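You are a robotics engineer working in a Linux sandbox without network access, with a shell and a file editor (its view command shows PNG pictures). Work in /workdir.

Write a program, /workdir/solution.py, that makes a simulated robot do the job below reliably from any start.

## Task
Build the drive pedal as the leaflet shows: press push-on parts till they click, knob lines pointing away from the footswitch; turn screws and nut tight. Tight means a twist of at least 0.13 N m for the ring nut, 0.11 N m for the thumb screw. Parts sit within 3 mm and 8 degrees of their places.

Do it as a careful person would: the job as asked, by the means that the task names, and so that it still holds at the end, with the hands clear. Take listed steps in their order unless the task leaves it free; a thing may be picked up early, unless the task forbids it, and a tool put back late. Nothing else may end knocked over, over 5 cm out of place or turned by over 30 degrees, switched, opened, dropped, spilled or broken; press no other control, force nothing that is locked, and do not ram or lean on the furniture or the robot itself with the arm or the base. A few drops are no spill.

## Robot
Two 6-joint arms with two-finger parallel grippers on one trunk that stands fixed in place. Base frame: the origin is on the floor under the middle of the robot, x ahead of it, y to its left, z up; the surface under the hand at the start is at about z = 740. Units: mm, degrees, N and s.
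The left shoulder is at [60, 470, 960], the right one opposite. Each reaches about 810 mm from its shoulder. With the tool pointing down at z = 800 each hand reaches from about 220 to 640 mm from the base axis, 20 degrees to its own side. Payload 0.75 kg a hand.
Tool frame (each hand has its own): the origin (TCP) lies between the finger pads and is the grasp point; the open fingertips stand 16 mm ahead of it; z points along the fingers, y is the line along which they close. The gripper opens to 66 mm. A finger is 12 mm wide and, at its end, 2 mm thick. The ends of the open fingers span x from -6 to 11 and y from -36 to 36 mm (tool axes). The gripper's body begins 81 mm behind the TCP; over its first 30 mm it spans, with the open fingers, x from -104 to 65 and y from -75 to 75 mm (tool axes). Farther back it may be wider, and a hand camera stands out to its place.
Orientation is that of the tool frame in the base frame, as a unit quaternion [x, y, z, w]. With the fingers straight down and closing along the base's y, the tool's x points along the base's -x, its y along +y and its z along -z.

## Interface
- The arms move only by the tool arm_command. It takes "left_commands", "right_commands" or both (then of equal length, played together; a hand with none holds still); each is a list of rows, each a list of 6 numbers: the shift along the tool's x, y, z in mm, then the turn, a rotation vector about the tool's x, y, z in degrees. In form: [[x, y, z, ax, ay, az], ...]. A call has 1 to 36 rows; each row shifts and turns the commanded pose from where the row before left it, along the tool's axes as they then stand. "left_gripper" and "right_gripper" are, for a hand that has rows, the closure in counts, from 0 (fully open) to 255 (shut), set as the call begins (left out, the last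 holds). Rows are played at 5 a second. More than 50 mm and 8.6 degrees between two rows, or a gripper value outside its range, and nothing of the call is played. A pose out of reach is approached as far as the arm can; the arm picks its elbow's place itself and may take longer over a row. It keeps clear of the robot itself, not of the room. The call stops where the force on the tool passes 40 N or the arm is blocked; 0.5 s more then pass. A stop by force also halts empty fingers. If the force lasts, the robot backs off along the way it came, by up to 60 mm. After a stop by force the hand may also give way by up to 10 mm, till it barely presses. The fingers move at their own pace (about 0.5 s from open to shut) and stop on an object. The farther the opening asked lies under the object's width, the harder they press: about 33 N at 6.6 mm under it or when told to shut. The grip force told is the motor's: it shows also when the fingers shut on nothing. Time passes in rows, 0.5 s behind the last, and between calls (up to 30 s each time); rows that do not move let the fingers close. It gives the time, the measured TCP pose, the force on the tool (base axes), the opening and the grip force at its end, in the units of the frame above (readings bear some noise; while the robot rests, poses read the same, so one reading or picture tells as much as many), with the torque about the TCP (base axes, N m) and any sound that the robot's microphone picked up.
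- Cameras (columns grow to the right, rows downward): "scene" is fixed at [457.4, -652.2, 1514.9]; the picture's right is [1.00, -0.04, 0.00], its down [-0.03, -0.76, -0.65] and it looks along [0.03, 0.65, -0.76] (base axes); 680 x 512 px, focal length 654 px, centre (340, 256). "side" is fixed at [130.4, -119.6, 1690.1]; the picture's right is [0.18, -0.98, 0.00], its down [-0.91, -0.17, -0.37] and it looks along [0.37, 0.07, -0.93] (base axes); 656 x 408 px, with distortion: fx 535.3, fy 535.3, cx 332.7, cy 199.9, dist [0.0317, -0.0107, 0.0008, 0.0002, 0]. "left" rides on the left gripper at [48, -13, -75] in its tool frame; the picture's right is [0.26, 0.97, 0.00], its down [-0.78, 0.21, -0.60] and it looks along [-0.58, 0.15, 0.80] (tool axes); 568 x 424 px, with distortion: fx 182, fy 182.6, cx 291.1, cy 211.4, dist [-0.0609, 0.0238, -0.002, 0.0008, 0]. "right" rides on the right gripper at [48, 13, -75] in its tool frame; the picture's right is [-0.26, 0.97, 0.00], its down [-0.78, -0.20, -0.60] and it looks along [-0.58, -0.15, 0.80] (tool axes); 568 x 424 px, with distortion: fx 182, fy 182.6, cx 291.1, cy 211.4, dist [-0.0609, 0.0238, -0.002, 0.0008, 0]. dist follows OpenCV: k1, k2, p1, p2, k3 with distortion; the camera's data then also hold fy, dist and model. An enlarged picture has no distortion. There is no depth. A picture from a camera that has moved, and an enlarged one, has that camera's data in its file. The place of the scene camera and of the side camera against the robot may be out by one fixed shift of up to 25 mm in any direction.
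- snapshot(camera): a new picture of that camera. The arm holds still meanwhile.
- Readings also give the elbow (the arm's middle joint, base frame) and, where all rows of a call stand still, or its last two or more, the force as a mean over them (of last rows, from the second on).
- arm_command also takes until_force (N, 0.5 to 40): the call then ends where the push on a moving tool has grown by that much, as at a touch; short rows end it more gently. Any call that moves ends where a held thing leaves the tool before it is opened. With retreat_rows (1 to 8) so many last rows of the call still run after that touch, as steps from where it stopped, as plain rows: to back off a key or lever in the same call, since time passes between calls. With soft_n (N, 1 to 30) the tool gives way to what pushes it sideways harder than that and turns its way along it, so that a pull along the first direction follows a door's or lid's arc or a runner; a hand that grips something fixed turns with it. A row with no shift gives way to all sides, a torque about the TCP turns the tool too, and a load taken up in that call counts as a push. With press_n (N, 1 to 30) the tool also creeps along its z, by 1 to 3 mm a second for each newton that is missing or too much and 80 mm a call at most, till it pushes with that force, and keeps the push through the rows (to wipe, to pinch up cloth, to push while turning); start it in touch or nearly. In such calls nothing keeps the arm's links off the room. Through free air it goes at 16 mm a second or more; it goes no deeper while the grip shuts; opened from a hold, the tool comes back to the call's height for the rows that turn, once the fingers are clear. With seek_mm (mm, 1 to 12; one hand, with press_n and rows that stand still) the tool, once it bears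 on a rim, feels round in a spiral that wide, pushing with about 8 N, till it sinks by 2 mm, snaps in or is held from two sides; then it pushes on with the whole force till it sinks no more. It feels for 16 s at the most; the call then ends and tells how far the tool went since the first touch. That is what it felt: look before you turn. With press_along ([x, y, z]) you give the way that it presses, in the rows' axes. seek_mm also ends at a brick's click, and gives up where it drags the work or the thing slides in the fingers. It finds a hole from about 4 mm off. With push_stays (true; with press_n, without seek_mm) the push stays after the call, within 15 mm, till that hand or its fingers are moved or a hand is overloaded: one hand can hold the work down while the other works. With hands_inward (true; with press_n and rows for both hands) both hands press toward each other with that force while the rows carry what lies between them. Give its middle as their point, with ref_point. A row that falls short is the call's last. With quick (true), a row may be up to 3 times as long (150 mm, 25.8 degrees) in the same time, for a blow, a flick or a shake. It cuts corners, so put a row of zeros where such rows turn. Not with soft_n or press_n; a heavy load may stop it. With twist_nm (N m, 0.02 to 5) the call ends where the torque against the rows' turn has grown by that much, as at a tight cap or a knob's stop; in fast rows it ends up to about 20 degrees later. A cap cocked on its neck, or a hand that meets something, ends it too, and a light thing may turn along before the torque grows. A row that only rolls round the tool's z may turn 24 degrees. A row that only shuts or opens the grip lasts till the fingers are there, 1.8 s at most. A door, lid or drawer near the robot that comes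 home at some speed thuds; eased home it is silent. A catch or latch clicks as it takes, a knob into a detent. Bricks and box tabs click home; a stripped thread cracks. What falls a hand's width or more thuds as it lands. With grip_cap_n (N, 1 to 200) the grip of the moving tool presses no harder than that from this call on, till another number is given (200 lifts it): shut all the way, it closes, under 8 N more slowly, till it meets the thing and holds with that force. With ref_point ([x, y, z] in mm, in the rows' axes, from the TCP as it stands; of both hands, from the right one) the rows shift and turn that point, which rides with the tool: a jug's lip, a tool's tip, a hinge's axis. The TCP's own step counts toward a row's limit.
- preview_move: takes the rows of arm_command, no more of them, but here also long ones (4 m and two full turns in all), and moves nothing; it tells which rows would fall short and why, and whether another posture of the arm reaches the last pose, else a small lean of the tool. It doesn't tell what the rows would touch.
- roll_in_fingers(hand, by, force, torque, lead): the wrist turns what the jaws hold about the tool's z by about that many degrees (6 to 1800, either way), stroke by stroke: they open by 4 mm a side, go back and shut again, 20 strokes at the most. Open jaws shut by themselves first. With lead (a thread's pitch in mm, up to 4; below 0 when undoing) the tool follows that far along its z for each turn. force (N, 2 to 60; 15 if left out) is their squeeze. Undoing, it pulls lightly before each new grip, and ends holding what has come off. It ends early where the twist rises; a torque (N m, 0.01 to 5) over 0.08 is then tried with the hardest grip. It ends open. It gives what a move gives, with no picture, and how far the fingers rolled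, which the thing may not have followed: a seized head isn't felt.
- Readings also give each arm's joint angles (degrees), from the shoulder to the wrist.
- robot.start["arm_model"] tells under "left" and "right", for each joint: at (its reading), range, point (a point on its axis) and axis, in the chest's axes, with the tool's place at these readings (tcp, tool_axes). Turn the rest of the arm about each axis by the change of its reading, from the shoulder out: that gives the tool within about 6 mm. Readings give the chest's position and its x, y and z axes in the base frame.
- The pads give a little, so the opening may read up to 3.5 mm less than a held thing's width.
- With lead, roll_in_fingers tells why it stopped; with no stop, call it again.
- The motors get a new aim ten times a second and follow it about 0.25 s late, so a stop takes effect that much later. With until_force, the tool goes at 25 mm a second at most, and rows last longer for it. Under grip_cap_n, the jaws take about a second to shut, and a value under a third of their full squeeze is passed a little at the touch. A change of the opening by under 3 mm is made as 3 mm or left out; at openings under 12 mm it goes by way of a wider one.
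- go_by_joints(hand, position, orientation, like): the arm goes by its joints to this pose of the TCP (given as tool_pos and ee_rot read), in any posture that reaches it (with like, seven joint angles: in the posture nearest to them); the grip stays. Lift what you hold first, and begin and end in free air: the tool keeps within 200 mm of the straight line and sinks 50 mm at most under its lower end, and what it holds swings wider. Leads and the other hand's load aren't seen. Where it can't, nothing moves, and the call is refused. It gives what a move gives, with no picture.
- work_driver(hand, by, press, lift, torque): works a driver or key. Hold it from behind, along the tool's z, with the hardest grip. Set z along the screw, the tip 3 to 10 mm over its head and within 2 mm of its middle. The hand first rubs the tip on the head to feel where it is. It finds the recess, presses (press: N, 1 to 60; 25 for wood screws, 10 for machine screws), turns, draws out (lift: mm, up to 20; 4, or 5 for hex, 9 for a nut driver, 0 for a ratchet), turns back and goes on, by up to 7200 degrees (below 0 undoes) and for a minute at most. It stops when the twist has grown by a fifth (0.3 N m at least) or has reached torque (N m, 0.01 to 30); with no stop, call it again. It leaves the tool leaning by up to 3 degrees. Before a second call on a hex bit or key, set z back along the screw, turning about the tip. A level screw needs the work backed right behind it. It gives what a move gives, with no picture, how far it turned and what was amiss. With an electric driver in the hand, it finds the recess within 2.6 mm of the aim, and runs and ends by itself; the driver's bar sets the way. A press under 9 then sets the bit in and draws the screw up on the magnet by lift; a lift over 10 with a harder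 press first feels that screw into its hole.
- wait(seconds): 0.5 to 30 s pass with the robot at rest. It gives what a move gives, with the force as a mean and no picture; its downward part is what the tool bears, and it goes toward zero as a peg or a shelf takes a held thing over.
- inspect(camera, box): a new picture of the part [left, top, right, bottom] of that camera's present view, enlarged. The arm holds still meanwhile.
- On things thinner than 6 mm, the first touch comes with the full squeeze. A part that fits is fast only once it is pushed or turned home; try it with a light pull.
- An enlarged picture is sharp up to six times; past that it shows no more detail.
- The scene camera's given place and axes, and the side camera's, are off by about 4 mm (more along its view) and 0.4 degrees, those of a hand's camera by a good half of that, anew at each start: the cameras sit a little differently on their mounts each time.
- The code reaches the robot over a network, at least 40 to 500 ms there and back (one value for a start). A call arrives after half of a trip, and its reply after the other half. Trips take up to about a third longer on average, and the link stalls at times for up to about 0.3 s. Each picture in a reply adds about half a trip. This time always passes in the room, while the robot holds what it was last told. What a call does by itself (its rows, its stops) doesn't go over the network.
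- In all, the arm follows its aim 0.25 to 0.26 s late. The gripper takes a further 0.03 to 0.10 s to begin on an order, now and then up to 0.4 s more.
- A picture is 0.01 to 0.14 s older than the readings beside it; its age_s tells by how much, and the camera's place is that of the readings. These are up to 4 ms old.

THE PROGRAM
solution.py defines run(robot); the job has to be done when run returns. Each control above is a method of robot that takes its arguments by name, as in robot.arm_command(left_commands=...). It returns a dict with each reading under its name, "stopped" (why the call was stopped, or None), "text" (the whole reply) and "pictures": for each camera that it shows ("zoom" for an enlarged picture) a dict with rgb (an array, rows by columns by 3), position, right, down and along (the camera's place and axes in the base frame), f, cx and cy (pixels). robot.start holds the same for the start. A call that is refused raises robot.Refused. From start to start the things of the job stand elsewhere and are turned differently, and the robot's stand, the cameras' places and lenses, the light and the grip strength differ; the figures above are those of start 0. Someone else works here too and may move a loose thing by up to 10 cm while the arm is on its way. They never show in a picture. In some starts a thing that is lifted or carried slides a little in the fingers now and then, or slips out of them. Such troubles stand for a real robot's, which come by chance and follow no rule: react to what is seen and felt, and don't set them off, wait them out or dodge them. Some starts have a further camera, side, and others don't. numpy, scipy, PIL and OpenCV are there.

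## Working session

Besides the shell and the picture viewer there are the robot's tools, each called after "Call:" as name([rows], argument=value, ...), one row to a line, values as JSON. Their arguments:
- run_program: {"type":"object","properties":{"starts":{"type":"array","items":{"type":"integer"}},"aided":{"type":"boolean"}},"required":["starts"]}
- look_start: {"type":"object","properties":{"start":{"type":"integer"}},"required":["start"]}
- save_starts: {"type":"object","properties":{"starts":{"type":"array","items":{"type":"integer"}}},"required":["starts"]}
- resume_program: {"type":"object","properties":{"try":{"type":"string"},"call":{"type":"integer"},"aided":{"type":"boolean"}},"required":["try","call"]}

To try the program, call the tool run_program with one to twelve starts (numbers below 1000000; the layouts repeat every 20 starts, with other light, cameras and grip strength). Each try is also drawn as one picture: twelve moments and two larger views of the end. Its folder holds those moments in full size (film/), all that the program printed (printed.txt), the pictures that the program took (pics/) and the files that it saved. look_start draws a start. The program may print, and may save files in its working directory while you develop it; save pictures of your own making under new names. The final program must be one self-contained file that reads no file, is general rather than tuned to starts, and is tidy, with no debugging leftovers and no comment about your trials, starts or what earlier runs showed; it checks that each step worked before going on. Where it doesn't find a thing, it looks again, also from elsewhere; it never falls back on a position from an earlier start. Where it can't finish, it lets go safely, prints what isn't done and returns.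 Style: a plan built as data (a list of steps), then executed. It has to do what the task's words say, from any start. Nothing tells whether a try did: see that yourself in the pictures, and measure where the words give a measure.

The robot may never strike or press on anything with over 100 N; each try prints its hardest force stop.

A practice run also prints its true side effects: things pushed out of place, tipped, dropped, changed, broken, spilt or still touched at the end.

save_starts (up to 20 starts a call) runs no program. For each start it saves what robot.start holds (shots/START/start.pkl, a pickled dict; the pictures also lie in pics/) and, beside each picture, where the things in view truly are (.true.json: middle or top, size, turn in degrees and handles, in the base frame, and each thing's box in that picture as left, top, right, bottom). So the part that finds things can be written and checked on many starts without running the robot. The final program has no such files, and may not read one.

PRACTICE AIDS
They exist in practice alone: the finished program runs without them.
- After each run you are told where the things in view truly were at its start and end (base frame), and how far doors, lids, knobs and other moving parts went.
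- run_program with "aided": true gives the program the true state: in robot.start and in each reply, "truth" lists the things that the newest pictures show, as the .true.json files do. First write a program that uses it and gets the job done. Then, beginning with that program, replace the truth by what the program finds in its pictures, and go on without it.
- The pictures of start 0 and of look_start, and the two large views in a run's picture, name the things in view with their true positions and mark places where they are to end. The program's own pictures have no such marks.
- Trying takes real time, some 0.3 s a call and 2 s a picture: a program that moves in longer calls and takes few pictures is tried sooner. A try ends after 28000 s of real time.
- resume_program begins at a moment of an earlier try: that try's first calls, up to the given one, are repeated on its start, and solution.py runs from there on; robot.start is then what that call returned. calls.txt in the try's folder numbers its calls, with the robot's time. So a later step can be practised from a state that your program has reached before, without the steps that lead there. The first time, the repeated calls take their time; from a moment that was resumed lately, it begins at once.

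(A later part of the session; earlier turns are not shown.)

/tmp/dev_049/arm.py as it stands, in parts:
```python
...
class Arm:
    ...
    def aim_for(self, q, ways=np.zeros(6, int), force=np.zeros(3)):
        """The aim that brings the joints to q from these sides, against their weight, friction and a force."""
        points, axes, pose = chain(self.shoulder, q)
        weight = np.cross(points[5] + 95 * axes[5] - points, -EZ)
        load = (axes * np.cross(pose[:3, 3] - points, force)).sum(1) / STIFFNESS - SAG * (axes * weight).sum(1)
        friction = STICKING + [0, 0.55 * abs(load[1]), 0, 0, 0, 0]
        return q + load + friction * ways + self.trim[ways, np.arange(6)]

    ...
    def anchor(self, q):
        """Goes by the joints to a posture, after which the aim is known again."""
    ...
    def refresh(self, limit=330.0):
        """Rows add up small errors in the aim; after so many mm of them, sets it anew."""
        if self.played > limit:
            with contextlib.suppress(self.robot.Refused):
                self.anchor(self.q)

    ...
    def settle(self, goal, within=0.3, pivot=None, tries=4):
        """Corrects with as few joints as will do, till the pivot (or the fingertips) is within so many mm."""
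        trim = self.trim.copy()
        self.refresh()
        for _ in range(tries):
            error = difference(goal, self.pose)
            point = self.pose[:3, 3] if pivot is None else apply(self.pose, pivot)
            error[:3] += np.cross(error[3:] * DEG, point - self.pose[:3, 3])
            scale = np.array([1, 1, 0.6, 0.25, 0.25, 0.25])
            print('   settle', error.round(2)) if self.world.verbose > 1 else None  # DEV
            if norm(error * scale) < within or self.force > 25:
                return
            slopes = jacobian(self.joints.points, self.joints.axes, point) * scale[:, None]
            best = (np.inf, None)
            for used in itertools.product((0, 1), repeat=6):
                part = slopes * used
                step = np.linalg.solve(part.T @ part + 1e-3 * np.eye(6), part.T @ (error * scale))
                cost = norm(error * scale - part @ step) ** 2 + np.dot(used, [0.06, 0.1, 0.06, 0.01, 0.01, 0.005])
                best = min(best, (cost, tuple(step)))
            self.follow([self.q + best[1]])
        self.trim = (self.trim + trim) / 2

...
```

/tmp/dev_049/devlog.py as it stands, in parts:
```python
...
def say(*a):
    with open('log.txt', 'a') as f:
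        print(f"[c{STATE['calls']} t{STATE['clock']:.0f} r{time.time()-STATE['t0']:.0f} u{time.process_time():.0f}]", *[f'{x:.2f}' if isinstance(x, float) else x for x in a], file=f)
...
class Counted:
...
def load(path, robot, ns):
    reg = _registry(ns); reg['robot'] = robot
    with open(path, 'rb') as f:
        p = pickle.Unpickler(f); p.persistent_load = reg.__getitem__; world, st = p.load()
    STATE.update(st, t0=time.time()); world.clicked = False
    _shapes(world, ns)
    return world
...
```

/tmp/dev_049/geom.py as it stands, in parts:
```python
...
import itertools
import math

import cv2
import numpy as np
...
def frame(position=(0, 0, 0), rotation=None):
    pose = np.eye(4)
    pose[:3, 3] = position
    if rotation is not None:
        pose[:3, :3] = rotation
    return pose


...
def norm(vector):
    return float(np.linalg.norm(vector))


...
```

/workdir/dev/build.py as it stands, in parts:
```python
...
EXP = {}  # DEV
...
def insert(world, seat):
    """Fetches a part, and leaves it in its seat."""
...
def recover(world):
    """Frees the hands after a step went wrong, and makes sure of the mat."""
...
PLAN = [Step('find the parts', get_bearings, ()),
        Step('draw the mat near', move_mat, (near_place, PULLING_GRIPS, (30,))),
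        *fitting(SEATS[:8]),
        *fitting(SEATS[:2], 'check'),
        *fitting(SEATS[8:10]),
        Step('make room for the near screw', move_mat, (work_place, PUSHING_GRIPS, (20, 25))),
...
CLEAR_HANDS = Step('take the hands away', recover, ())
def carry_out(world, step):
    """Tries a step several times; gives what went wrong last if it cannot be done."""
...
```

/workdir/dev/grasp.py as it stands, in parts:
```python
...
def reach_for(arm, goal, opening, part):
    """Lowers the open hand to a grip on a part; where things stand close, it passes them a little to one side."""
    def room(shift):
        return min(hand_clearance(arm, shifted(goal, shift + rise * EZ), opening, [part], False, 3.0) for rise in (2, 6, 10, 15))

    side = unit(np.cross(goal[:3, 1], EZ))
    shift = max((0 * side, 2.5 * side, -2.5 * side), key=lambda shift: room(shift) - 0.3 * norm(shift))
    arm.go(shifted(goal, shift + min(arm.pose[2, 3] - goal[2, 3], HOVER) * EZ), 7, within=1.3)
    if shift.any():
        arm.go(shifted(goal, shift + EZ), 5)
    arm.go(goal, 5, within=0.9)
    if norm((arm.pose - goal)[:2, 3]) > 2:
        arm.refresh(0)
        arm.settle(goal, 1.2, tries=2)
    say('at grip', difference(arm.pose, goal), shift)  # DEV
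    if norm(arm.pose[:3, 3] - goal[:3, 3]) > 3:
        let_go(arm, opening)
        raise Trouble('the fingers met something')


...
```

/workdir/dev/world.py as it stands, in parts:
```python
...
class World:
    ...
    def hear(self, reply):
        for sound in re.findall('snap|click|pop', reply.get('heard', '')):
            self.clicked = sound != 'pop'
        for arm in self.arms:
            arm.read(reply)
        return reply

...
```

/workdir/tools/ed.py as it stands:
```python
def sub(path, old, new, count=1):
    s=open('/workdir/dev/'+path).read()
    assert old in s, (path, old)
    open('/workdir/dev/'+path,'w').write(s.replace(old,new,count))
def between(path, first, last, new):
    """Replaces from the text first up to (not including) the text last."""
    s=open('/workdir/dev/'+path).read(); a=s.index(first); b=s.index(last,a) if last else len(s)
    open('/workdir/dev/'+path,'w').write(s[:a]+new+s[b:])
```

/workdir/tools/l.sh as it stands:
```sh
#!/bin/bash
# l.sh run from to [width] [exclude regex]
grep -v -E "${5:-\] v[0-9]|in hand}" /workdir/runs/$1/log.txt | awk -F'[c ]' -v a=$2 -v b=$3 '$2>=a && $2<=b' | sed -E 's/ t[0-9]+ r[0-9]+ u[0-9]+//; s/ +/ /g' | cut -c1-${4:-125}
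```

```bash
cd /workdir; for r in 106 112 114 96 97 98 99 100 101 102 103 134; do echo "== $r"; grep -E "TROUBLE|  ! arm_command stop|peaks" runs/049_start$r/log.txt | cut -c1-150 | head -9; done
```

```text
== 106
[c618 t1387 r2078 u143] TROUBLE the yellow capacitor is not in its place
[c992 t2182 r3262 u191] TROUBLE the fingers met something
[c1181 t2523 r4357 u201] peaks screw [0.2  0.18 0.19 0.17 0.16]
[c1185 t2528 r4378 u201] TROUBLE the screw is not home
[c1303 t2785 r5258 u213] TROUBLE the fingers met something
[c1503 t3142 r6592 u224] peaks screw [0.18 0.15 0.17 0.14 0.15]
[c1507 t3147 r6612 u224] TROUBLE the screw is not home
[c1694 t3480 r7799 u234] peaks screw [0.16 0.17 0.2  0.13 0.16]
[c1698 t3485 r7817 u234] TROUBLE the screw is not home
== 112
[c131 t315 r482 u73] TROUBLE the fingers did not get the battery
[c950 t2061 r2891 u188] peaks screw [0.21 0.21]
[c954 t2066 r2897 u188] TROUBLE the screw is not home
[c1056 t2257 r3351 u197] peaks screw [0.21 0.23]
[c1060 t2262 r3361 u197] TROUBLE the screw is not home
[c1234 t2576 r4358 u208] peaks screw [0.18 0.19 0.19 0.22]
[c1238 t2581 r4377 u208] TROUBLE the screw is not home
[c1372 t2834 r5160 u218] peaks screw [0.15 0.2  0.2 ]
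[c1376 t2839 r5179 u219] TROUBLE the screw is not home
== 114
[c416 t978 r1371 u144]   ! arm_command stopped in row 12 (left hand): the held thing left the tool; the commanded pose is now the measured one None
[c416 t978 r1371 u144] TROUBLE the arm was stopped (stopped in row 12 (left hand): the held thing left the tool; the commanded pose is now the measure
[c740 t1843 r2425 u392] TROUBLE a transistor is not to be seen
[c1068 t2718 r3422 u651] TROUBLE a transistor is not to be seen
[c1402 t3636 r4667 u947] TROUBLE a transistor is not to be seen
[c1722 t4546 r5820 u1279] TROUBLE a transistor is not to be seen
[c2049 t5513 r6924 u1619] TROUBLE a transistor is not to be seen
== 96
[c416 t903 r1301 u91] TROUBLE the board does not go in
[c439 t974 r1360 u94] TROUBLE the fingers met something
[c1214 t2588 r4223 u178] peaks screw [0.22 0.18 0.16 0.16 0.17]
[c1500 t3245 r5640 u216] peaks screw [0.24 0.22]
[c1504 t3250 r5652 u217] TROUBLE the screw is not home
[c1609 t3508 r6056 u229]   ! arm_command stopped in row 7 (right hand): the force on the tool passed its limit at 52 N (the readings are from after th
[c1609 t3508 r6056 u229] TROUBLE the arm was stopped (stopped in row 7 (right hand): the force on the tool passed its limit at 52 N (the readings are 
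[c1744 t3798 r6512 u240] peaks screw [0.23 0.21]
[c1748 t3803 r6517 u240] TROUBLE the screw is not home
== 97
[c941 t1999 r2923 u171] peaks screw [0.16 0.18 0.2  0.18 0.2 ]
[c945 t2004 r2933 u171] TROUBLE the screw is not home
[c1048 t2231 r3424 u181] TROUBLE the fingers met something
[c1233 t2551 r4219 u190] peaks screw [0.19 0.18 0.2  0.16 0.15]
[c1237 t2556 r4236 u190] TROUBLE the screw is not home
[c1325 t2745 r4692 u196]   ! arm_command stopped in row 8 (right hand): the held thing left the tool; the commanded pose is now the measured one None
[c1328 t2751 r4700 u196] TROUBLE the arm was stopped (stopped in row 8 (right hand): the held thing left the tool; the commanded pose is now the measu
[c1462 t3011 r5338 u207] peaks screw [0.21 0.21]
[c1466 t3016 r5355 u208] TROUBLE the screw is not home
== 98
[c785 t1755 r2584 u176] peaks screw [0.2  0.21]
[c789 t1760 r2591 u176] TROUBLE the screw is not home
[c904 t1988 r3064 u185] peaks screw [0.2 0.2]
[c908 t1993 r3082 u185] TROUBLE the screw is not home
[c1069 t2282 r3903 u195] peaks screw [0.19 0.18 0.21 0.18 0.2 ]
[c1073 t2287 r3922 u195] TROUBLE the screw is not home
[c1188 t2514 r4542 u204] peaks screw [0.23 0.23]
[c1192 t2519 r4562 u204] TROUBLE the screw is not home
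[c1355 t2814 r5403 u216] peaks screw [0.14 0.15 0.16 0.15 0.18]
== 99
[c928 t1982 r2827 u171] peaks screw [0.21 0.24]
[c932 t1987 r2835 u171] TROUBLE the screw is not home
[c1050 t2234 r3427 u178] TROUBLE the fingers have lost the screw
[c1163 t2445 r4081 u186] peaks screw [0.19 0.19]
[c1167 t2450 r4099 u186] TROUBLE the screw is not home
[c1298 t2706 r4789 u196] peaks screw [0.25 0.24]
[c1302 t2710 r4794 u197] TROUBLE the screw is not home
[c1438 t2976 r5435 u208] peaks screw [0.25 0.25]
[c1442 t2981 r5445 u208] TROUBLE the screw is not home
== 100
[c781 t1722 r2656 u156] peaks screw [0.24 0.24]
[c1092 t2409 r3919 u211] peaks screw [0.18 0.18 0.2  0.23]
[c1096 t2414 r3924 u211] TROUBLE the screw is not home
[c1210 t2648 r4340 u219] peaks screw [0.27 0.22]
[c1214 t2653 r4349 u219] TROUBLE the screw is not home
[c1327 t2890 r4785 u229] peaks screw [0.22 0.2 ]
[c1331 t2895 r4790 u229] TROUBLE the screw is not home
[c1415 t3093 r5122 u239]   ! arm_command stopped in row 8 (right hand): the force on the tool passed its limit at 49 N (the readings are from after th
[c1415 t3093 r5122 u239] TROUBLE the arm was stopped (stopped in row 8 (right hand): the force on the tool passed its limit at 49 N (the readings are 
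== 101
[c964 t2030 r2954 u214] peaks screw [0.22 0.23]
[c968 t2035 r2971 u214] TROUBLE the screw is not home
[c990 t2086 r3036 u218]   ! arm_command stopped in row 9 (right hand): the held thing left the tool; the commanded pose is now the measured one None
[c993 t2091 r3043 u218] TROUBLE the arm was stopped (stopped in row 9 (right hand): the held thing left the tool; the commanded pose is now the measur
[c1136 t2351 r3758 u228] peaks screw [0.2 0.2]
[c1140 t2356 r3775 u228] TROUBLE the screw is not home
[c1186 t2454 r4018 u232]   ! arm_command stopped in row 8 (right hand): the held thing left the tool; the commanded pose is now the measured one None
[c1189 t2459 r4028 u232] TROUBLE the arm was stopped (stopped in row 8 (right hand): the held thing left the tool; the commanded pose is now the measu
[c1322 t2702 r4729 u242] peaks screw [0.24 0.21]
== 102
[c893 t2036 r2927 u160] peaks screw [0.2 0.2]
[c1245 t2865 r4293 u213] peaks screw [0.25 0.24]
[c1466 t3371 r5094 u236] peaks nut [0.38 0.37]
== 103
[c163 t426 r627 u95] TROUBLE the battery sits badly in the fingers
[c1015 t2216 r3267 u191] peaks screw [0.19 0.21 0.22]
[c1317 t2904 r4494 u254] peaks screw [0.22 0.2 ]
[c1321 t2909 r4503 u254] TROUBLE the screw is not home
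[c1447 t3172 r4918 u264] peaks screw [0.22 0.21]
[c1654 t3626 r5607 u286] peaks nut [0.39 0.39]
== 134
[c933 t2051 r3088 u195] peaks screw [0.21 0.19]
[c1305 t2822 r4389 u232] peaks screw [0.23 0.24]
[c1309 t2827 r4394 u232] TROUBLE the screw is not home
[c1457 t3107 r4835 u243] peaks screw [0.19 0.2  0.23]
[c1688 t3587 r5574 u266] peaks nut [0.35 0.31]
```

```bash
cd /workdir; PYTHONPATH=tools python3 - <<'E'
from ed import *
sub('geom.py', "import math\n", "import math\nimport re\n")
E
tools/l.sh 049_start96 1590 1612 170 | tail -32; grep -E "^(160[0-9]|161[0-2]) " runs/049_start96/trace.txt | cut -c1-190
```

```text
[c1591] stroke twist 23 gap 14.40 [-0.78 0.72 -0.04 0.03 0.08 0.83] F [-5 -8 3] model [-12 -19 13]
[c1594] stroke twist 21 gap 14.40 [ 1.39 -0.47 -0.17 0.22 0.24 0.34] F [-3 -7 5] model [ -9 -16 13]
[c1596] seen [0.58 0.17 0.37] 
[c1598] stroke twist 17 gap 14.40 [-2. 0.96 -0.36 0.18 0.09 0.61] F [-4 -6 2] model [-14 -23 14]
[c1600] stroke twist 15 gap 14.40 [-0.58 0.18 0.34 0.1 -0.11 0.39] F [-4 -8 4] model [-14 -23 14]
[c1604] strokes right [ 0.42 0. -0.91] 0.00 -342.00 -378.00
[c1609] ! arm_command stopped in row 7 (right hand): the force on the tool passed its limit at 52 N (the readings are from after the stop); the commanded pose is now the 
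[c1609] new keys {'stopped in row 7 (right hand)': 'the force on the tool passed its limit at 52 N (the readings are from after the ', 'stops so far': '1, the hardest at 
[c1609] TROUBLE the arm was stopped (stopped in row 7 (right hand): the force on the tool passed its limit at 52 N (the readings are from after the stop); the commanded p
1600 r p [ 358.  -168.2  765.8] aim-q [ 0.02  0.09 -0.94  0.72  0.44  0.25] gap 14.4 F [-4 -8  4] tw -0.15 q [ 56.7  30.3 107.9 -32.4  43.7 -80.7]
1601 r p [ 358.3 -170.   765.9] aim-q [-0.14 -1.14 -0.35  0.65  0.05 -0.99] gap 22.2 F [0 1 0] tw 0.04 q [  51.    24.1  120.3  -30.1   21.1 -131.4]
1602 r p [ 358.4 -169.9  766. ] aim-q [-0.02 -1.18 -0.27  0.1   0.02 -0.15] gap 22.2 F [0 0 0] tw 0.07 q [  51.    24.1  120.3  -30.1   21.1 -131.4]
1603 r p [ 358.5 -169.8  766.1] aim-q [-0.   -1.16 -0.28  0.12  0.09 -0.15] gap 22.2 F [0 1 0] tw 0.05 q [  51.    24.1  120.3  -30.1   21.  -131.4]
1604 r p [ 358.9 -169.2  788.3] aim-q [-0.03 -1.23 -0.16  0.   -0.07  0.08] gap 22.2 F [2 2 0] tw 0.08 q [  51.    20.7  119.9  -26.    24.4 -135.9]
1605 r p [ 361.1 -171.   788.7] aim-q [ 0.08 -1.02 -0.57  0.33  0.06 -0.07] gap 22.2 F [-1 -1  1] tw -0.08 q [  53.2   20.6  122.1  -43.6   23.1 -111.9]
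1608 r p [ 361.  -168.8  788.5] aim-q [-0.01 -1.18 -0.18 -0.37 -0.1   0.12] gap 22.2 F [ 0  2 -1] tw 0.08 q [  53.4   20.8  121.7  -43.    23.2 -112. ]
1609 r p [ 362.3 -167.8  788.5] aim-q [-0.34  2.17 -0.25 -3.57 -2.34  2.38] gap 22.6 F [-2 -2  5] tw -0.01 q [  53.7   20.9  122.   -46.6   22.8 -107. ]
1610 l p [329.6 436.9 900.8] aim-q [ 0.12 -0.53 -0.35 -0.04  0.06 -0.07] gap 65.9 F [2 0 0] tw -0.00 q [ -6.1  -8.5 128.3  -2.5  62.1  -3.9]
1611 r p [ 359.8 -169.2  823.7] aim-q [-0.05 -1.84 -1.15 -0.1   0.22  0.05] gap 22.2 F [-1 -1 -6] tw -0.05 q [  53.8   15.2  121.6  -37.3   27.5 -117.1]
```

```bash
cd /workdir; tools/l.sh 049_start101 940 995 170 | tail -42; grep -E "^(98[0-9]|99[0-2]) " runs/049_start101/trace.txt | cut -c1-190
```

```text
[c948] stroke twist 1 12 8 8 7 11 18 23 22 20 18 18 22 gap 14.60 [ 0.01 -0.29 -1. 0.05 0.12 0.61] F [14 7 0] model [49 27 -8]
[c963] stroke twist 7 16 20 13 12 12 9 8 18 20 20 27 22 gap 14.20 [ 1.35 -0.65 0.56 -0.05 -0.32 0.77] F [14 6 0] model [45 25 -6]
[c964] peaks screw [0.22 0.23]
[c968] sits screw 0.15 3.02 1.06 True
[c968] TROUBLE the screw is not home
[c975] sits screw 0.15 1.12 0.28 False
[c975] strokes right [ 0.34 0. -0.94] 0.45 -156.00 -207.00
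[c983] at grip [-0.05 -0.36 -1.01 0.11 -0.02 -0.19] [ 2.24 1.1 -0. ]
[c984] stroke twist 19 gap 14.60 [ 1.15 -0.45 -0.77 -0.05 -0.18 0.94] F [14 7 1] model [44 23 -9]
[c986] seen [0.09 1.15 0.61] 
[c990] ! arm_command stopped in row 9 (right hand): the held thing left the tool; the commanded pose is now the measured one None
[c990] new keys {'stopped in row 9 (right hand)': 'the held thing left the tool; the commanded pose is now the measured one'}
[c993] TROUBLE the arm was stopped (stopped in row 9 (right hand): the held thing left the tool; the commanded pose is now the measured one)
980 r p [ 472.9 -160.9  787. ] aim-q [-0.   -1.82 -0.09 -0.   -0.22  0.06] gap 22.0 F [-9 -6 -1] tw 0.01 q [34.1 64.  35.6  6.8 99.8 10.5]
981 r p [ 472.7 -161.   767.7] aim-q [-0.06 -1.41 -0.75  0.15  0.19  0.06] gap 22.0 F [ 0 -1 -1] tw -0.00 q [34.2 65.1 37.1  6.5 97.  10.3]
982 r p [ 470.4 -162.5  762.7] aim-q [ 0.05 -1.68 -0.94 -0.02  0.66 -0.05] gap 22.0 F [ 5  3 -1] tw 0.00 q [34.1 64.5 39.3  6.7 95.4 10.4]
983 r p [ 470.6 -162.2  764.5] aim-q [ 0.   -1.76 -0.46  0.06  0.21 -0.01] gap 22.0 F [11  8  0] tw 0.01 q [34.1 64.5 39.   6.8 95.7 10.4]
984 r p [ 471.9 -164.3  764.6] aim-q [-0.14 -2.9   0.58  0.4  -0.51  0.93] gap 14.6 F [14  7  1] tw -0.19 q [28.4 54.5 59.1 19.6 78.5 49.9]
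985 r p [ 472.4 -162.4  769.1] aim-q [ 0.11 -1.59  0.1   0.11 -0.36 -0.16] gap 22.5 F [-12  -8   0] tw 0.01 q [34.1 64.4 38.3  6.6 96.4 10.5]
988 r p [ 471.3 -161.6  767.2] aim-q [-0.   -1.69  0.    0.04 -0.21 -0.01] gap 22.5 F [-10  -6  -1] tw 0.01 q [34.1 64.4 38.6  6.9 96.1 10.5]
989 r p [ 472.9 -160.2  770.6] aim-q [-0.01 -1.72  0.86  0.02 -0.69 -0.05] gap 22.5 F [-12  -8   1] tw 0.00 q [34.1 64.4 37.9  6.9 96.5 10.5]
990 r p [ 476.1 -171.5  762.4] aim-q [ 0.38 -3.23  1.05  1.43 -0.84  1.49] gap 0.0 F [-7 -2  1] tw 0.05 q [27.9 54.8 58.8 18.7 78.7 49.4]
991 r p [ 476.2 -171.6  762.5] aim-q [ 0.02 -1.71 -0.11  0.09 -0.16 -0.02] gap 0.0 F [-6 -3  0] tw 0.03 q [27.9 54.8 58.7 18.7 78.7 49.4]
992 r p [ 476.4 -172.   761.3] aim-q [ 0.06 -1.73 -0.3   0.09  0.13  0.01] gap 22.0 F [ 8  3 -1] tw 0.03 q [27.8 54.8 58.9 18.7 78.4 49.4]
```

```bash
cd /workdir; cat tools/l.sh; grep -E "^\[c(159[4-9]|160[0-9]|161[0-9]|162[0-9]) " runs/049_start96/log.txt | cut -c1-170; echo; grep -E "^\[c(98[0-9]|99[0-9]|100[0-9]) " runs/049_start106/log.txt | cut -c1-170; grep -E "^(98[5-9]|99[0-2]) " runs/049_start106/trace.txt | cut -c1-190
```

```text
#!/bin/bash
# l.sh run from to [width] [exclude regex]
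grep -v -E "${5:-\] v[0-9]|in hand}" /workdir/runs/$1/log.txt | awk -F'[c ]' -v a=$2 -v b=$3 '$2>=a && $2<=b' | sed -E 's/ t[0-9]+ r[0-9]+ u[0-9]+//; s/ +/ /g' | cut -c1-${4:-125}
[c1594 t3471 r5991 u225] stroke twist 21 gap 14.40 [ 1.39 -0.47 -0.17  0.22  0.24  0.34] F [-3 -7  5] model [ -9 -16  13]
[c1596 t3474 r5996 u225] v288 r mat:0.60/0.5 shell:0.92/0.7 screw:0.78/2.1 chi 3
[c1596 t3474 r5996 u225]   seen [0.58 0.17 0.37] 
[c1598 t3479 r6005 u225] stroke twist 17 gap 14.40 [-2.    0.96 -0.36  0.18  0.09  0.61] F [-4 -6  2] model [-14 -23  14]
[c1600 t3485 r6017 u225] stroke twist 15 gap 14.40 [-0.58  0.18  0.34  0.1  -0.11  0.39] F [-4 -8  4] model [-14 -23  14]
[c1604 t3493 r6028 u229] strokes right [ 0.42  0.   -0.91] 0.00 -342.00 -378.00
[c1606 t3501 r6036 u229] v289 r mat:0.60/0.7 plate:0.63/0.6 shell:0.79/1.3 screw:0.59/3.9 chi 8
[c1609 t3508 r6056 u229]   ! arm_command stopped in row 7 (right hand): the force on the tool passed its limit at 52 N (the readings are from after the stop); the command
[c1609 t3508 r6056 u229]   new keys {'stopped in row 7 (right hand)': 'the force on the tool passed its limit at 52 N (the readings are from after the ', 'stops so far': 
[c1609 t3508 r6056 u229] TROUBLE the arm was stopped (stopped in row 7 (right hand): the force on the tool passed its limit at 52 N (the readings are from after the stop)
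[c1616 t3530 r6077 u230] v290 r mat:0.65/0.7 plate:0.64/0.9 shell:0.76/1.7 screw:0.80/0.9 chi 8
[c1618 t3538 r6083 u230] v291 r plate:0.86/0.8 shell:0.53/0.4 screw:0.70/0.9 chi 9
[c1618 t3538 r6083 u230] sits screw 0.29 0.95 0.60 False
[c1618 t3538 r6086 u233] strokes right [ 0.34  0.   -0.94] 0.45 -336.00 -384.00
[c1621 t3551 r6094 u233] v292 r mat:0.58/0.8 plate:0.57/0.3 shell:0.89/0.3 screw:0.58/2.9 chi 10
[c1629 t3566 r6103 u234] at grip [ 0.14 -0.78  0.21  0.51 -0.3   0.19] [-2.31 -0.97  0.  ]

[c980 t2160 r3226 u191] v234 r mat:0.60/2.5 plate:0.89/0.1 shell:0.90/0.3 screw:0.63/3.0 chi 9
[c990 t2178 r3256 u191] at grip [ 0.88  0.74  3.03  0.23  0.11 -0.13] [ 2.34  0.88 -0.  ]
[c992 t2182 r3262 u191] TROUBLE the fingers met something
[c997 t2197 r3281 u191] v235 r mat:0.57/0.5 plate:0.76/0.7 shell:0.88/0.8 screw:0.68/1.1 chi 10
[c999 t2202 r3286 u192] v236 r mat:0.55/0.5 plate:0.78/2.5 shell:0.86/0.7 screw:0.74/2.1 chi 35
[c999 t2202 r3286 u192] sits screw 0.40 1.68 0.76 False
[c999 t2202 r3289 u194] strokes right [ 0.34  0.   -0.94] 0.45 -153.00 -207.00
[c1001 t2211 r3296 u195] v237 r mat:0.55/1.7 plate:0.75/1.3 shell:0.80/1.2 screw:0.68/1.1 chi 21
[c1005 t2219 r3305 u195] at grip [ 0.24  0.36  0.5  -0.04 -0.04  0.01] [ 2.17  1.24 -0.  ]
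[c1006 t2222 r3316 u195] stroke twist 23 gap 14.30 [-0.6   0.61 -0.03  0.09  0.09  1.09] F [12 10  0] model [42 30 -9]
[c1008 t2225 r3321 u195] v238 r mat:0.61/2.3 shell:0.80/0.5 screw:0.78/0.6 chi 6
[c1008 t2225 r3321 u195]   seen [0.42 1.61 0.92] 
985 r p [ 438.5 -128.3  768.2] aim-q [ 0.01 -1.58 -0.33 -0.01 -0.01  0.09] gap 22.2 F [2 2 0] tw -0.01 q [40.5 62.5 43.   4.  91.7 17.7]
986 r p [ 436.7 -129.1  764.9] aim-q [ 0.07 -1.75 -0.38 -0.08  0.35  0.09] gap 22.2 F [12  8 -2] tw 0.03 q [40.5 62.  44.6  4.1 90.4 17.7]
987 r p [ 436.6 -130.1  765.2] aim-q [ 0.09 -1.66 -0.57  0.06  0.33  0.06] gap 22.2 F [-5 -5 -1] tw 0.01 q [40.4 62.  44.7  4.  90.6 17.7]
988 r p [ 437.7 -129.7  767.6] aim-q [ 0.08 -1.68 -0.09  0.21 -0.05  0.09] gap 22.2 F [ 4  3 -1] tw -0.03 q [40.4 61.9 44.2  4.  90.9 17.7]
989 r p [ 436.7 -128.7  768.5] aim-q [ 0.02 -1.67  0.07  0.   -0.27  0.06] gap 22.2 F [-10  -9   0] tw -0.03 q [40.4 61.9 44.1  4.3 91.1 17.7]
990 r p [ 437.4 -128.4  769.7] aim-q [ 0.05 -1.71  0.45 -0.02 -0.56  0.11] gap 22.2 F [-9 -8  1] tw -0.00 q [40.4 61.9 43.8  4.3 91.3 17.7]
991 r p [ 437.4 -128.3  769.8] aim-q [ 0.04 -1.71  0.46 -0.03 -0.56  0.11] gap 22.2 F [-4 -3 -1] tw -0.01 q [40.4 61.9 43.8  4.3 91.3 17.7]
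992 r p [ 436.7 -128.6  788.7] aim-q [ 0.03 -1.92 -0.39 -0.02  0.25 -0.03] gap 22.2 F [12 10 -1] tw 0.04 q [40.4 60.2 43.5  4.3 93.5 18.1]
```

```bash
cd /workdir; PYTHONPATH=tools python3 - <<'E'
from ed import *
sub('grasp.py', """    if norm((arm.pose - goal)[:2, 3]) > 2:
        arm.refresh(0)
        arm.settle(goal, 1.2, tries=2)
""", "")
sub('arm.py', """        trim = self.trim.copy()
        self.refresh()
        for _ in range(tries):
""", """        trim, scale, last = self.trim.copy(), np.array([1, 1, 0.6, 0.25, 0.25, 0.25]), np.inf
        self.refresh()
        for attempt in range(tries + 3):
""")
sub('arm.py', """            scale = np.array([1, 1, 0.6, 0.25, 0.25, 0.25])
            print('   settle', error.round(2)) if self.world.verbose > 1 else None  # DEV
            if norm(error * scale) < within or self.force > 25:
                return
""", """            size = norm(error * scale)
            if size < within or self.force > 25:
                return
            if size < 1.3 and attempt >= tries:
                break
            if size > max(0.9 * last, 1.3):
                say('settle: refresh', attempt, error)  # DEV
                self.trim, last = trim.copy(), np.inf
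                self.refresh(0)
            else:
                last = size
""")
E
sed -n '/def settle/,/def go/p' dev/arm.py; grep -n "settle(" dev/*.py | grep -v "def "
```

```text
    def settle(self, goal, within=0.3, pivot=None, tries=4):
        """Corrects with as few joints as will do, till the pivot (or the fingertips) is within so many mm."""
        trim, scale, last = self.trim.copy(), np.array([1, 1, 0.6, 0.25, 0.25, 0.25]), np.inf
        self.refresh()
        for attempt in range(tries + 3):
            error = difference(goal, self.pose)
            point = self.pose[:3, 3] if pivot is None else apply(self.pose, pivot)
            error[:3] += np.cross(error[3:] * DEG, point - self.pose[:3, 3])
            size = norm(error * scale)
            if size < within or self.force > 25:
                return
            if size < 1.3 and attempt >= tries:
                break
            if size > max(0.9 * last, 1.3):
                say('settle: refresh', attempt, error)  # DEV
                self.trim, last = trim.copy(), np.inf
                self.refresh(0)
            else:
                last = size
            slopes = jacobian(self.joints.points, self.joints.axes, point) * scale[:, None]
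            best = (np.inf, None)
            for used in itertools.product((0, 1), repeat=6):
                part = slopes * used
                step = np.linalg.solve(part.T @ part + 1e-3 * np.eye(6), part.T @ (error * scale))
                cost = norm(error * scale - part @ step) ** 2 + np.dot(used, [0.06, 0.1, 0.06, 0.01, 0.01, 0.005])
                best = min(best, (cost, tuple(step)))
            self.follow([self.q + best[1]])
        self.trim = (self.trim + trim) / 2

    def go(self, goal, stride=15.0, within=None, opening=None, pivot=None):
dev/arm.py:244:            self.settle(goal, within, pivot)
dev/build.py:152:    arm.settle(hands[0], 1.0, tries=2)
dev/grasp.py:369:        arm.settle(shifted(goal, (arm.pose - goal)[2, 3] * EZ), 1.3, tries=2)
```

```bash
cd /workdir; PYTHONPATH=tools python3 - <<'E'
from ed import *
sub('arm.py', """                self.refresh(0)
            else:
                last = size
            slopes = jac""", """                self.refresh(0)
                continue
            last, slopes = size, jac""")
sub('arm.py', "for attempt in range(tries + 3):", "for attempt in range(tries + 4):")
E
sed -n '/def settle/,/def go/p' dev/arm.py | sed -n 12,22p; tools/l.sh 049_start106 570 625 150 | head -50; tools/l.sh 049_start96 330 445 150 | head -70
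```

```text
            if size < 1.3 and attempt >= tries:
                break
            if size > max(0.9 * last, 1.3):
                say('settle: refresh', attempt, error)  # DEV
                self.trim, last = trim.copy(), np.inf
                self.refresh(0)
                continue
            last, slopes = size, jacobian(self.joints.points, self.joints.axes, point) * scale[:, None]
            best = (np.inf, None)
            for used in itertools.product((0, 1), repeat=6):
                part = slopes * used
[c572] sits lamp 0.08 0.73 0.27 True
[c572] SAVED p7 call 572
[c572] STEP 8 fit the yellow capacitor at (-26, -18) on the board
[c576] direct yellow capacitor 0.00
[c576] take yellow capacitor right cost 0.00 z [ 0. 0. -1.] [-0. -0. -1.] [0. 0. 3.7] [ 443.2 -351.5 766.91]
[c581] at grip [-0.69 0.1 -0.04 -0.01 0.07 0.15] [ 0. 0. -0.]
[c582] gap 8.80 10
[c594] lined up [-0.24 0.43 0.59 -0.07 0.01 -0.13]
[c595] enter 4.60 3.98 [ 0.1 -0.03 3.98 0.16 -0.17 0.13] F [1 1 4] model [ -9 -11 14]
[c596] enter 4.60 1.90 [-0.81 -0.61 1.9 0.05 -0.04 0.13] F [-1 0 7] model [-10 -12 14]
[c597] sink 3 1.79 [ 0.15 -0.01 1.79 0.06 -0.06 -0.02] F [ 2 2 17] model [-7 -8 17]
[c598] push 4 [ 0.27 0.09 1.79 0.17 -0.17 0. ] F [ 2 2 17] model [ -8 -10 18]
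[c599] push 7 [ 0.3 0.2 1.78 0.24 -0.22 0.01] F [ 3 3 18] model [ -8 -10 20]
[c600] push 10 [ 0.19 0.22 1.75 0.24 -0.26 -0.03] F [ 1 1 17] model [-8 -9 21]
[c601] push 13 [ 0.15 0.15 1.76 0.32 -0.13 -0.16] F [ 0 -1 14] model [-7 -8 23]
[c602] push 16 [ 0.21 0.2 1.65 0.2 -0.3 -0.17] F [ 1 1 22] model [-8 -9 27]
[c603] push 19 [ 0.11 0.19 1.53 0.24 -0.33 -0.17] F [ 6 4 23] model [-10 -11 32]
[c604] push 22 [ 0.14 0.15 1.34 0.3 -0.32 -0.22] F [ 4 5 26] model [-12 -14 36]
[c605] push 25 [-0.34 -0.26 0.82 0.33 -0.33 -0.34] F [ 4 3 25] model [-16 -18 41]
[c606] push 28 [-0.23 -0.85 -0.27 0.24 -0.42 -0.26] F [ 6 5 27] model [-18 -21 45]
[c607] push 31 [-0. -2.11 -1.64 0.19 -0.2 -0.46] F [ 5 4 32] model [-18 -21 48]
[c608] push 34 [-0.1 -2.28 -1.82 0.22 -0.1 -0.19] F [ 4 3 38] model [-19 -23 52]
[c609] down (2.850673551672965, -5.485992573994736e-06, 0.2323392174312947)
[c618] TROUBLE the yellow capacitor is not in its place
[c330] lined up [ 0.22 0.28 0.42 -0.36 0.09 -0.19]
[c331] enter 8 8.49 [ 0.02 0.54 8.49 0.34 -0.26 0.02] F [ 1 1 10] model [ -9 -10 16]
[c332] enter 8 8.48 [ 0.02 0.45 8.48 0.34 -0.27 -0.04] F [0 0 8] model [-8 -9 16]
[c339] lined up [-0.41 -0.55 0.15 0.15 -0.09 0.34]
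[c341] lined up [ 0.26 0.08 0.1 0.1 0.08 -0.02]
[c342] enter 8 8.39 [ 1.05 0.27 8.39 0.25 -0.39 -0.11] F [-3 -4 6] model [-12 -13 15]
[c343] enter 8 8.40 [ 1.13 0.25 8.4 0.19 -0.41 -0.07] F [-1 -2 6] model [-11 -12 15]
[c348] lined up [-0. 0.37 0.31 0.23 -0.37 -0.18]
[c349] enter 8 8.24 [-0.21 -0.21 8.24 0.12 -0.06 0.06] F [-4 -3 4] model [-12 -14 16]
[c350] enter 8 8.05 [-0.22 -0.21 8.05 0.11 -0.05 0.06] F [1 1 5] model [-11 -13 17]
[c358] lined up [-0.2 0.46 0.21 0.21 0.53 -0.31]
[c359] enter 8 7.57 [ 0.64 -0.96 7.57 -0.3 -0.11 -0.24] F [-5 -7 8] model [-7 -7 14]
[c360] enter 8 7.49 [ 0.65 -0.86 7.49 -0.24 -0.1 -0.4 ] F [-2 -3 8] model [-7 -7 15]
[c366] lined up [0.04 0.17 0.25 0.34 0.57 0.28]
[c367] enter 8 8.99 [ 1.29 0.36 8.99 0.16 -0.29 -0.18] F [-2 -2 4] model [ -9 -10 16]
[c368] enter 8 8.67 [ 1.43 0.43 8.67 0.22 -0.29 -0.23] F [-1 -2 5] model [-8 -9 15]
[c376] lined up [-1.09 -1.63 -0.14 0.01 -0.24 0.28]
[c379] lined up [-0.42 0.27 -0.44 0.05 0.56 -0.27]
[c380] enter 8 8.39 [ 1.88 0.92 8.39 0.31 -0.56 -0.21] F [ 0 -1 3] model [-10 -11 14]
[c381] enter 8 8.21 [ 2. 0.73 8.21 0.22 -0.63 -0.08] F [3 2 2] model [-10 -10 13]
[c389] lined up [ 0.24 1.05 0.39 0.43 -0.59 -0.02]
[c395] lined up [-0.71 -0.17 0.25 -0.34 -0.47 -0.15]
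[c398] lined up [-0.2 0.44 0.63 -0.14 -0.15 -0.12]
[c399] enter 8 8.23 [ 0.49 0.4 8.23 0.13 -0.06 -0.19] F [-5 -5 6] model [-7 -8 14]
[c400] enter 8 7.35 [ 1.36 1.09 7.35 0.29 -0.23 -0.02] F [1 2 4] model [-6 -7 13]
[c408] lined up [-0.12 0.8 0.31 0.48 -0.59 0.35]
[c412] lined up [ 0.49 0.01 0.26 -0.56 0.05 0.11]
[c413] enter 8 8.72 [ 0.55 0.18 8.72 0.09 -0.13 -0.06] F [-2 -2 5] model [ -9 -10 15]
[c414] enter 8 8.63 [ 0.64 0.27 8.63 0.1 -0.14 -0.06] F [-2 -2 7] model [-8 -8 15]
[c416] TROUBLE the board does not go in
[c417] new end 13.72
[c427] direct board 0.68
[c427] take board right cost 0.68 z [ 0. 0. -1.] [ 0. -0. -1.] [-8. 0. -3.] [ 617.57 -369.38 768.56]
[c437] at grip [ 0.75 0.55 3.42 0.49 -0.51 0.16] [-0. 0. 0.]
[c439] TROUBLE the fingers met something
```

```bash
cd /workdir; tools/l.sh 049_start114 385 430 150 | head -30; sed -n 414,426p runs/049_start114/calls.txt | cut -c1-120; ls /tmp/stub*.py /tmp/res*.py 2>/dev/null
```

```text
[c386] lined up [-0.17 -0.33 -0.04 -0.24 0.11 -0.05]
[c387] enter 4.60 3.34 [ 0.32 0.71 3.34 -0.03 -0.07 -0.05] F [-4 -6 5] model [ -8 -13 13]
[c388] enter 4.60 1.25 [ 0.69 1.68 1.25 0.21 -0. 0.12] F [-2 -2 6] model [ -7 -11 13]
[c389] sink 3 1.06 [ 0.19 0.13 1.06 0.01 -0. 0.05] F [ -7 -11 10] model [-11 -20 18]
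[c390] push 4 [ 0.32 0.22 0.97 -0.04 -0.06 0.05] F [-7 -9 12] model [-11 -19 19]
[c391] ! arm_command None snap
[c391] push 7 [ 0.33 -0.17 -0.09 0.09 0.03 -0. ] F [-5 -6 15] model [-11 -20 20]
[c392] down (5.684341886080802e-14, 0.0, 0.00011459665254114654)
[c395] sits transistor 0.02 0.41 0.73 True
[c395] SAVED p5 call 395
[c395] STEP 6 fit the transistor at (-1, -18) on the board
[c400] direct transistor inf
[c400] by stopover 1 29.53
[c400] by stopover 4 14.19
[c400] take transistor left cost 14.19 z [0.87 0. 0.5 ] [ 0.56 -0.35 -0.75] [-1. 0. 7.73] [654.69 71.68 746.46]
[c411] at grip [ 0.69 -0.59 2.13 -0.37 -0.75 0.11] [-0. -0. 0.]
[c412] gap 7.20 9
[c416] ! arm_command stopped in row 12 (left hand): the held thing left the tool; the commanded pose is now the measured one None
[c416] new keys {'stopped in row 12 (left hand)': 'the held thing left the tool; the commanded pose is now the measured one'}
[c416] TROUBLE the arm was stopped (stopped in row 12 (left hand): the held thing left the tool; the commanded pose is now the measured one)
414 966.1 s inspect
415 974.6 s arm_command
416 978.0 s arm_command
417 980.6 s arm_command
418 981.5 s go_by_joints
419 986.2 s arm_command
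420 987.8 s arm_command
421 989.5 s arm_command
422 995.0 s arm_command
423 995.1 s inspect
424 999.8 s arm_command
425 999.9 s inspect
426 1004.7 s arm_command
/tmp/stub042.py
/tmp/stub045.py
/tmp/stub048.py
```

```bash
cd /workdir; cat > solution.py <<'E'
import sys, os; sys.path.insert(0,'/workdir/dev')
import build as M, devlog
from build import *
def run(robot):
    devlog.STATE.update(limit=2400, patience=3)
    EXP.update(truth=lambda part: '', attempts=2)
    r=devlog.Counted(robot)
    w=devlog.load('/workdir/runs/049_start114/p5.state', r, vars(M))
    w.hear(robot.start)
    for a in w.arms:
        a.aim, a.astray = a.aim_for(a.q), True
        a.anchor(a.q)
    part=[p for p in w.parts if p.name=='transistor' and not p.seat and p.known][0]
    part.lay(frame((500,20,755))); part.known=False
    recover(w)
    print(carry_out(w,PLAN[6]))
    carry_out(w,CLEAR_HANDS)
E
```

```text
(no output)
```

Call:
resume_program(try="049_start114", call=421)

```text
start 114: the program ran to its end; ended at 1138 s after 67 calls; force stops 0; side effects: none; picture: runs/050_start114/film.png
truly, at the start (base frame, mm): block battery middle [425.0, 143.0, 757.0], turned 180.0 degrees; circuit board middle [530.0, 126.0, 781.0], turned -90.0 degrees; pedal shell middle [530.0, 40.0, 766.0], turned -90.0 degrees; nylon washer middle [545.0, -150.0, 758.0], turned -90.0 degrees; transistor middle [654.0, 77.0, 745.0], turned -128.0 degrees; transistor middle [664.0, -253.0, 745.0], turned -56.0 degrees; transistor middle [638.0, -175.0, 754.0], turned 89.0 degrees; blue capacitor middle [656.0, -202.0, 745.0], turned 82.0 degrees; yellow capacitor middle [575.0, -284.0, 754.0], turned -133.0 degrees; red lamp middle [615.0, -320.0, 770.0], turned -90.0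 degrees; ring nut middle [545.0, -205.0, 761.0], turned -90.0 degrees; footswitch cap middle [386.0, -109.0, 746.0], turned -89.0 degrees; pointer knob middle [503.0, -208.0, 757.0], turned 102.0 degrees; pointer knob middle [421.0, -394.0, 748.0], turned -135.0 degrees; pointer knob middle [495.0, -418.0, 748.0], turned 70.0 degrees; thumb screw middle [524.0, -120.0, 757.0], turned 108.0 degrees
truly, at the end (base frame, mm): block battery middle [318.0, -169.0, 764.0], turned -89.0 degrees; circuit board middle [396.0, -167.0, 786.0], turned -89.0 degrees; pedal shell middle [380.0, -67.0, 766.0], turned -89.0 degrees; nylon washer middle [398.0, -257.0, 758.0], turned -89.0 degrees; transistor middle [396.0, -185.0, 773.0], turned 91.0 degrees; transistor middle [395.0, -149.0, 773.0], turned 149.0 degrees; transistor middle [395.0, -167.0, 773.0], turned -89.0 degrees; blue capacitor middle [656.0, -202.0, 745.0], turned 82.0 degrees; yellow capacitor middle [437.0, -388.0, 754.0], turned 17.0 degrees; red lamp middle [471.0, -425.0, 770.0], turned -89.0 degrees; ring nut middle [399.0, -312.0, 761.0], turned -89.0 degrees; footswitch cap middle [312.0, -381.0, 755.0], turned -87.0 degrees; pointer knob middle [357.0, -316.0, 757.0], turned 103.0 degrees; pointer knob middle [288.0, -435.0, 757.0], turned -88.0 degrees; pointer knob middle [296.0, -302.0, 757.0], turned -87.0 degrees; thumb screw middle [380.0, -224.0, 757.0], turned 41.0 degrees
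None
```

```bash
cd /workdir; tools/l.sh 050_start114 0 9999 150 'in hand' | head -70
```

```text
[c401] v1 l mat:0.91/1.0 shell:0.92/1.5 chi 3
[c401] v2 l new transistor 0.71 [478. -5. 757.]
[c403] v3 l transistor:0.77/2.0 chi 7
[c405] v4 l mat:0.98/0.4 transistor:0.66/1.2 chi 3
[c405] direct transistor inf
[c405] by stopover 1 15.86
[c405] take transistor right cost 15.86 z [0.77 0. 0.64] [ 0.74 -0.19 -0.65] [1.29 0. 4.47] [478.54 -4.14 758.5 ]
[c408] v5 r mat:0.99/0.4 transistor:0.59/1.6 chi 2
[c411] at grip [-0.47 0.22 -0.28 -0.06 0.2 -0.02] [ 0. -0. 0.]
[c412] gap 7.80 9
[c414] v6 r transistor:0.71/0.8 chi 1
[c417] v7 r transistor:0.74/1.0 chi 0
[c418] set down [ 0.22 0.13 -0.1 0.19 -0.05 0.2 ]
[c422] v8 r transistor:0.50/1.3 chi 2
[c424] v9 r transistor:0.58/2.8 chi 8
[c424] direct transistor 4.19
[c424] take transistor right cost 4.19 z [ 0.87 0. -0.5 ] [ 0.22 -0.39 -0.9 ] [0.87 0. 5.5 ] [ 559.16 -269.89 744.07]
[c427] v10 r transistor:0.59/1.9 chi 3
[c431] at grip [ 0.36 -0. -0.06 0. -0.5 0.32] [-0. 0. 0.]
[c432] gap 7.80 9
[c434] v11 r transistor:0.66/0.1 chi 0
[c437] v12 r shell:0.79/0.7 board:0.55/1.0 transistor:0.71/0.5 chi 3
[c441] settle: refresh 1 [ 1.93 0.39 0.79 0.23 -0.31 0.11]
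[c443] settle: refresh 3 [ 1.66 0.53 0.88 0.29 -0.24 0.06]
[c445] settle: refresh 5 [ 1.77 0.79 0.92 0.35 -0.16 -0.06]
[c448] v13 r shell:0.79/0.2 board:0.51/0.4 transistor:0.72/0.4 chi 4
[c448] lined up [-0.94 -0.37 -0.67 -0.07 -0.04 0.02]
[c452] v14 r shell:0.79/0.1 board:0.52/0.3 transistor:0.69/0.3 chi 4
[c452] lined up [-0.19 0.05 -0.21 0.12 -0.04 -0.18]
[c453] enter 4.60 2.92 [-0.33 0.22 2.92 0.09 0.21 -0.19] F [-6 -2 4] model [-14 -4 15]
[c454] enter 4.60 1.41 [ 0.22 0.09 1.41 -0.01 0.01 -0.06] F [-7 -2 8] model [-11 -3 16]
[c455] ! arm_command None snap
[c455] new keys {'heard': 'snap'}
[c455] sink 3 0.48 [ 0.21 0.22 0.48 -0.18 -0.16 -0.03] F [-8 -3 10] model [-14 -4 19]
[c456] down (8.038873388460929e-14, 0.0, 0.00011459665254114654)
[c459] v15 r shell:0.93/0.3 board:0.57/0.4 transistor:0.65/0.9 chi 1
[c459] sits transistor 0.04 0.39 0.51 True
```

```bash
cd /workdir; PYTHONPATH=tools python3 - <<'E'
from ed import *
sub('arm.py', """            if size > max(0.9 * last, 1.3):
                say('settle: refresh', attempt, error)  # DEV
                self.trim, last = trim.copy(), np.inf
                self.refresh(0)
                continue
""", """            if size > max(last + 0.3, 1.3):
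                say('settle: refresh', attempt, error)  # DEV
                self.trim = trim.copy()
                self.refresh(0)
""")
sub('arm.py', "for attempt in range(tries + 4):", "for attempt in range(tries + 3):")
E
cp /tmp/stub045.py solution.py; python3 -c "
import sys; sys.path.insert(0,'dev'); import build; print('ok')"
```

```text
ok
```

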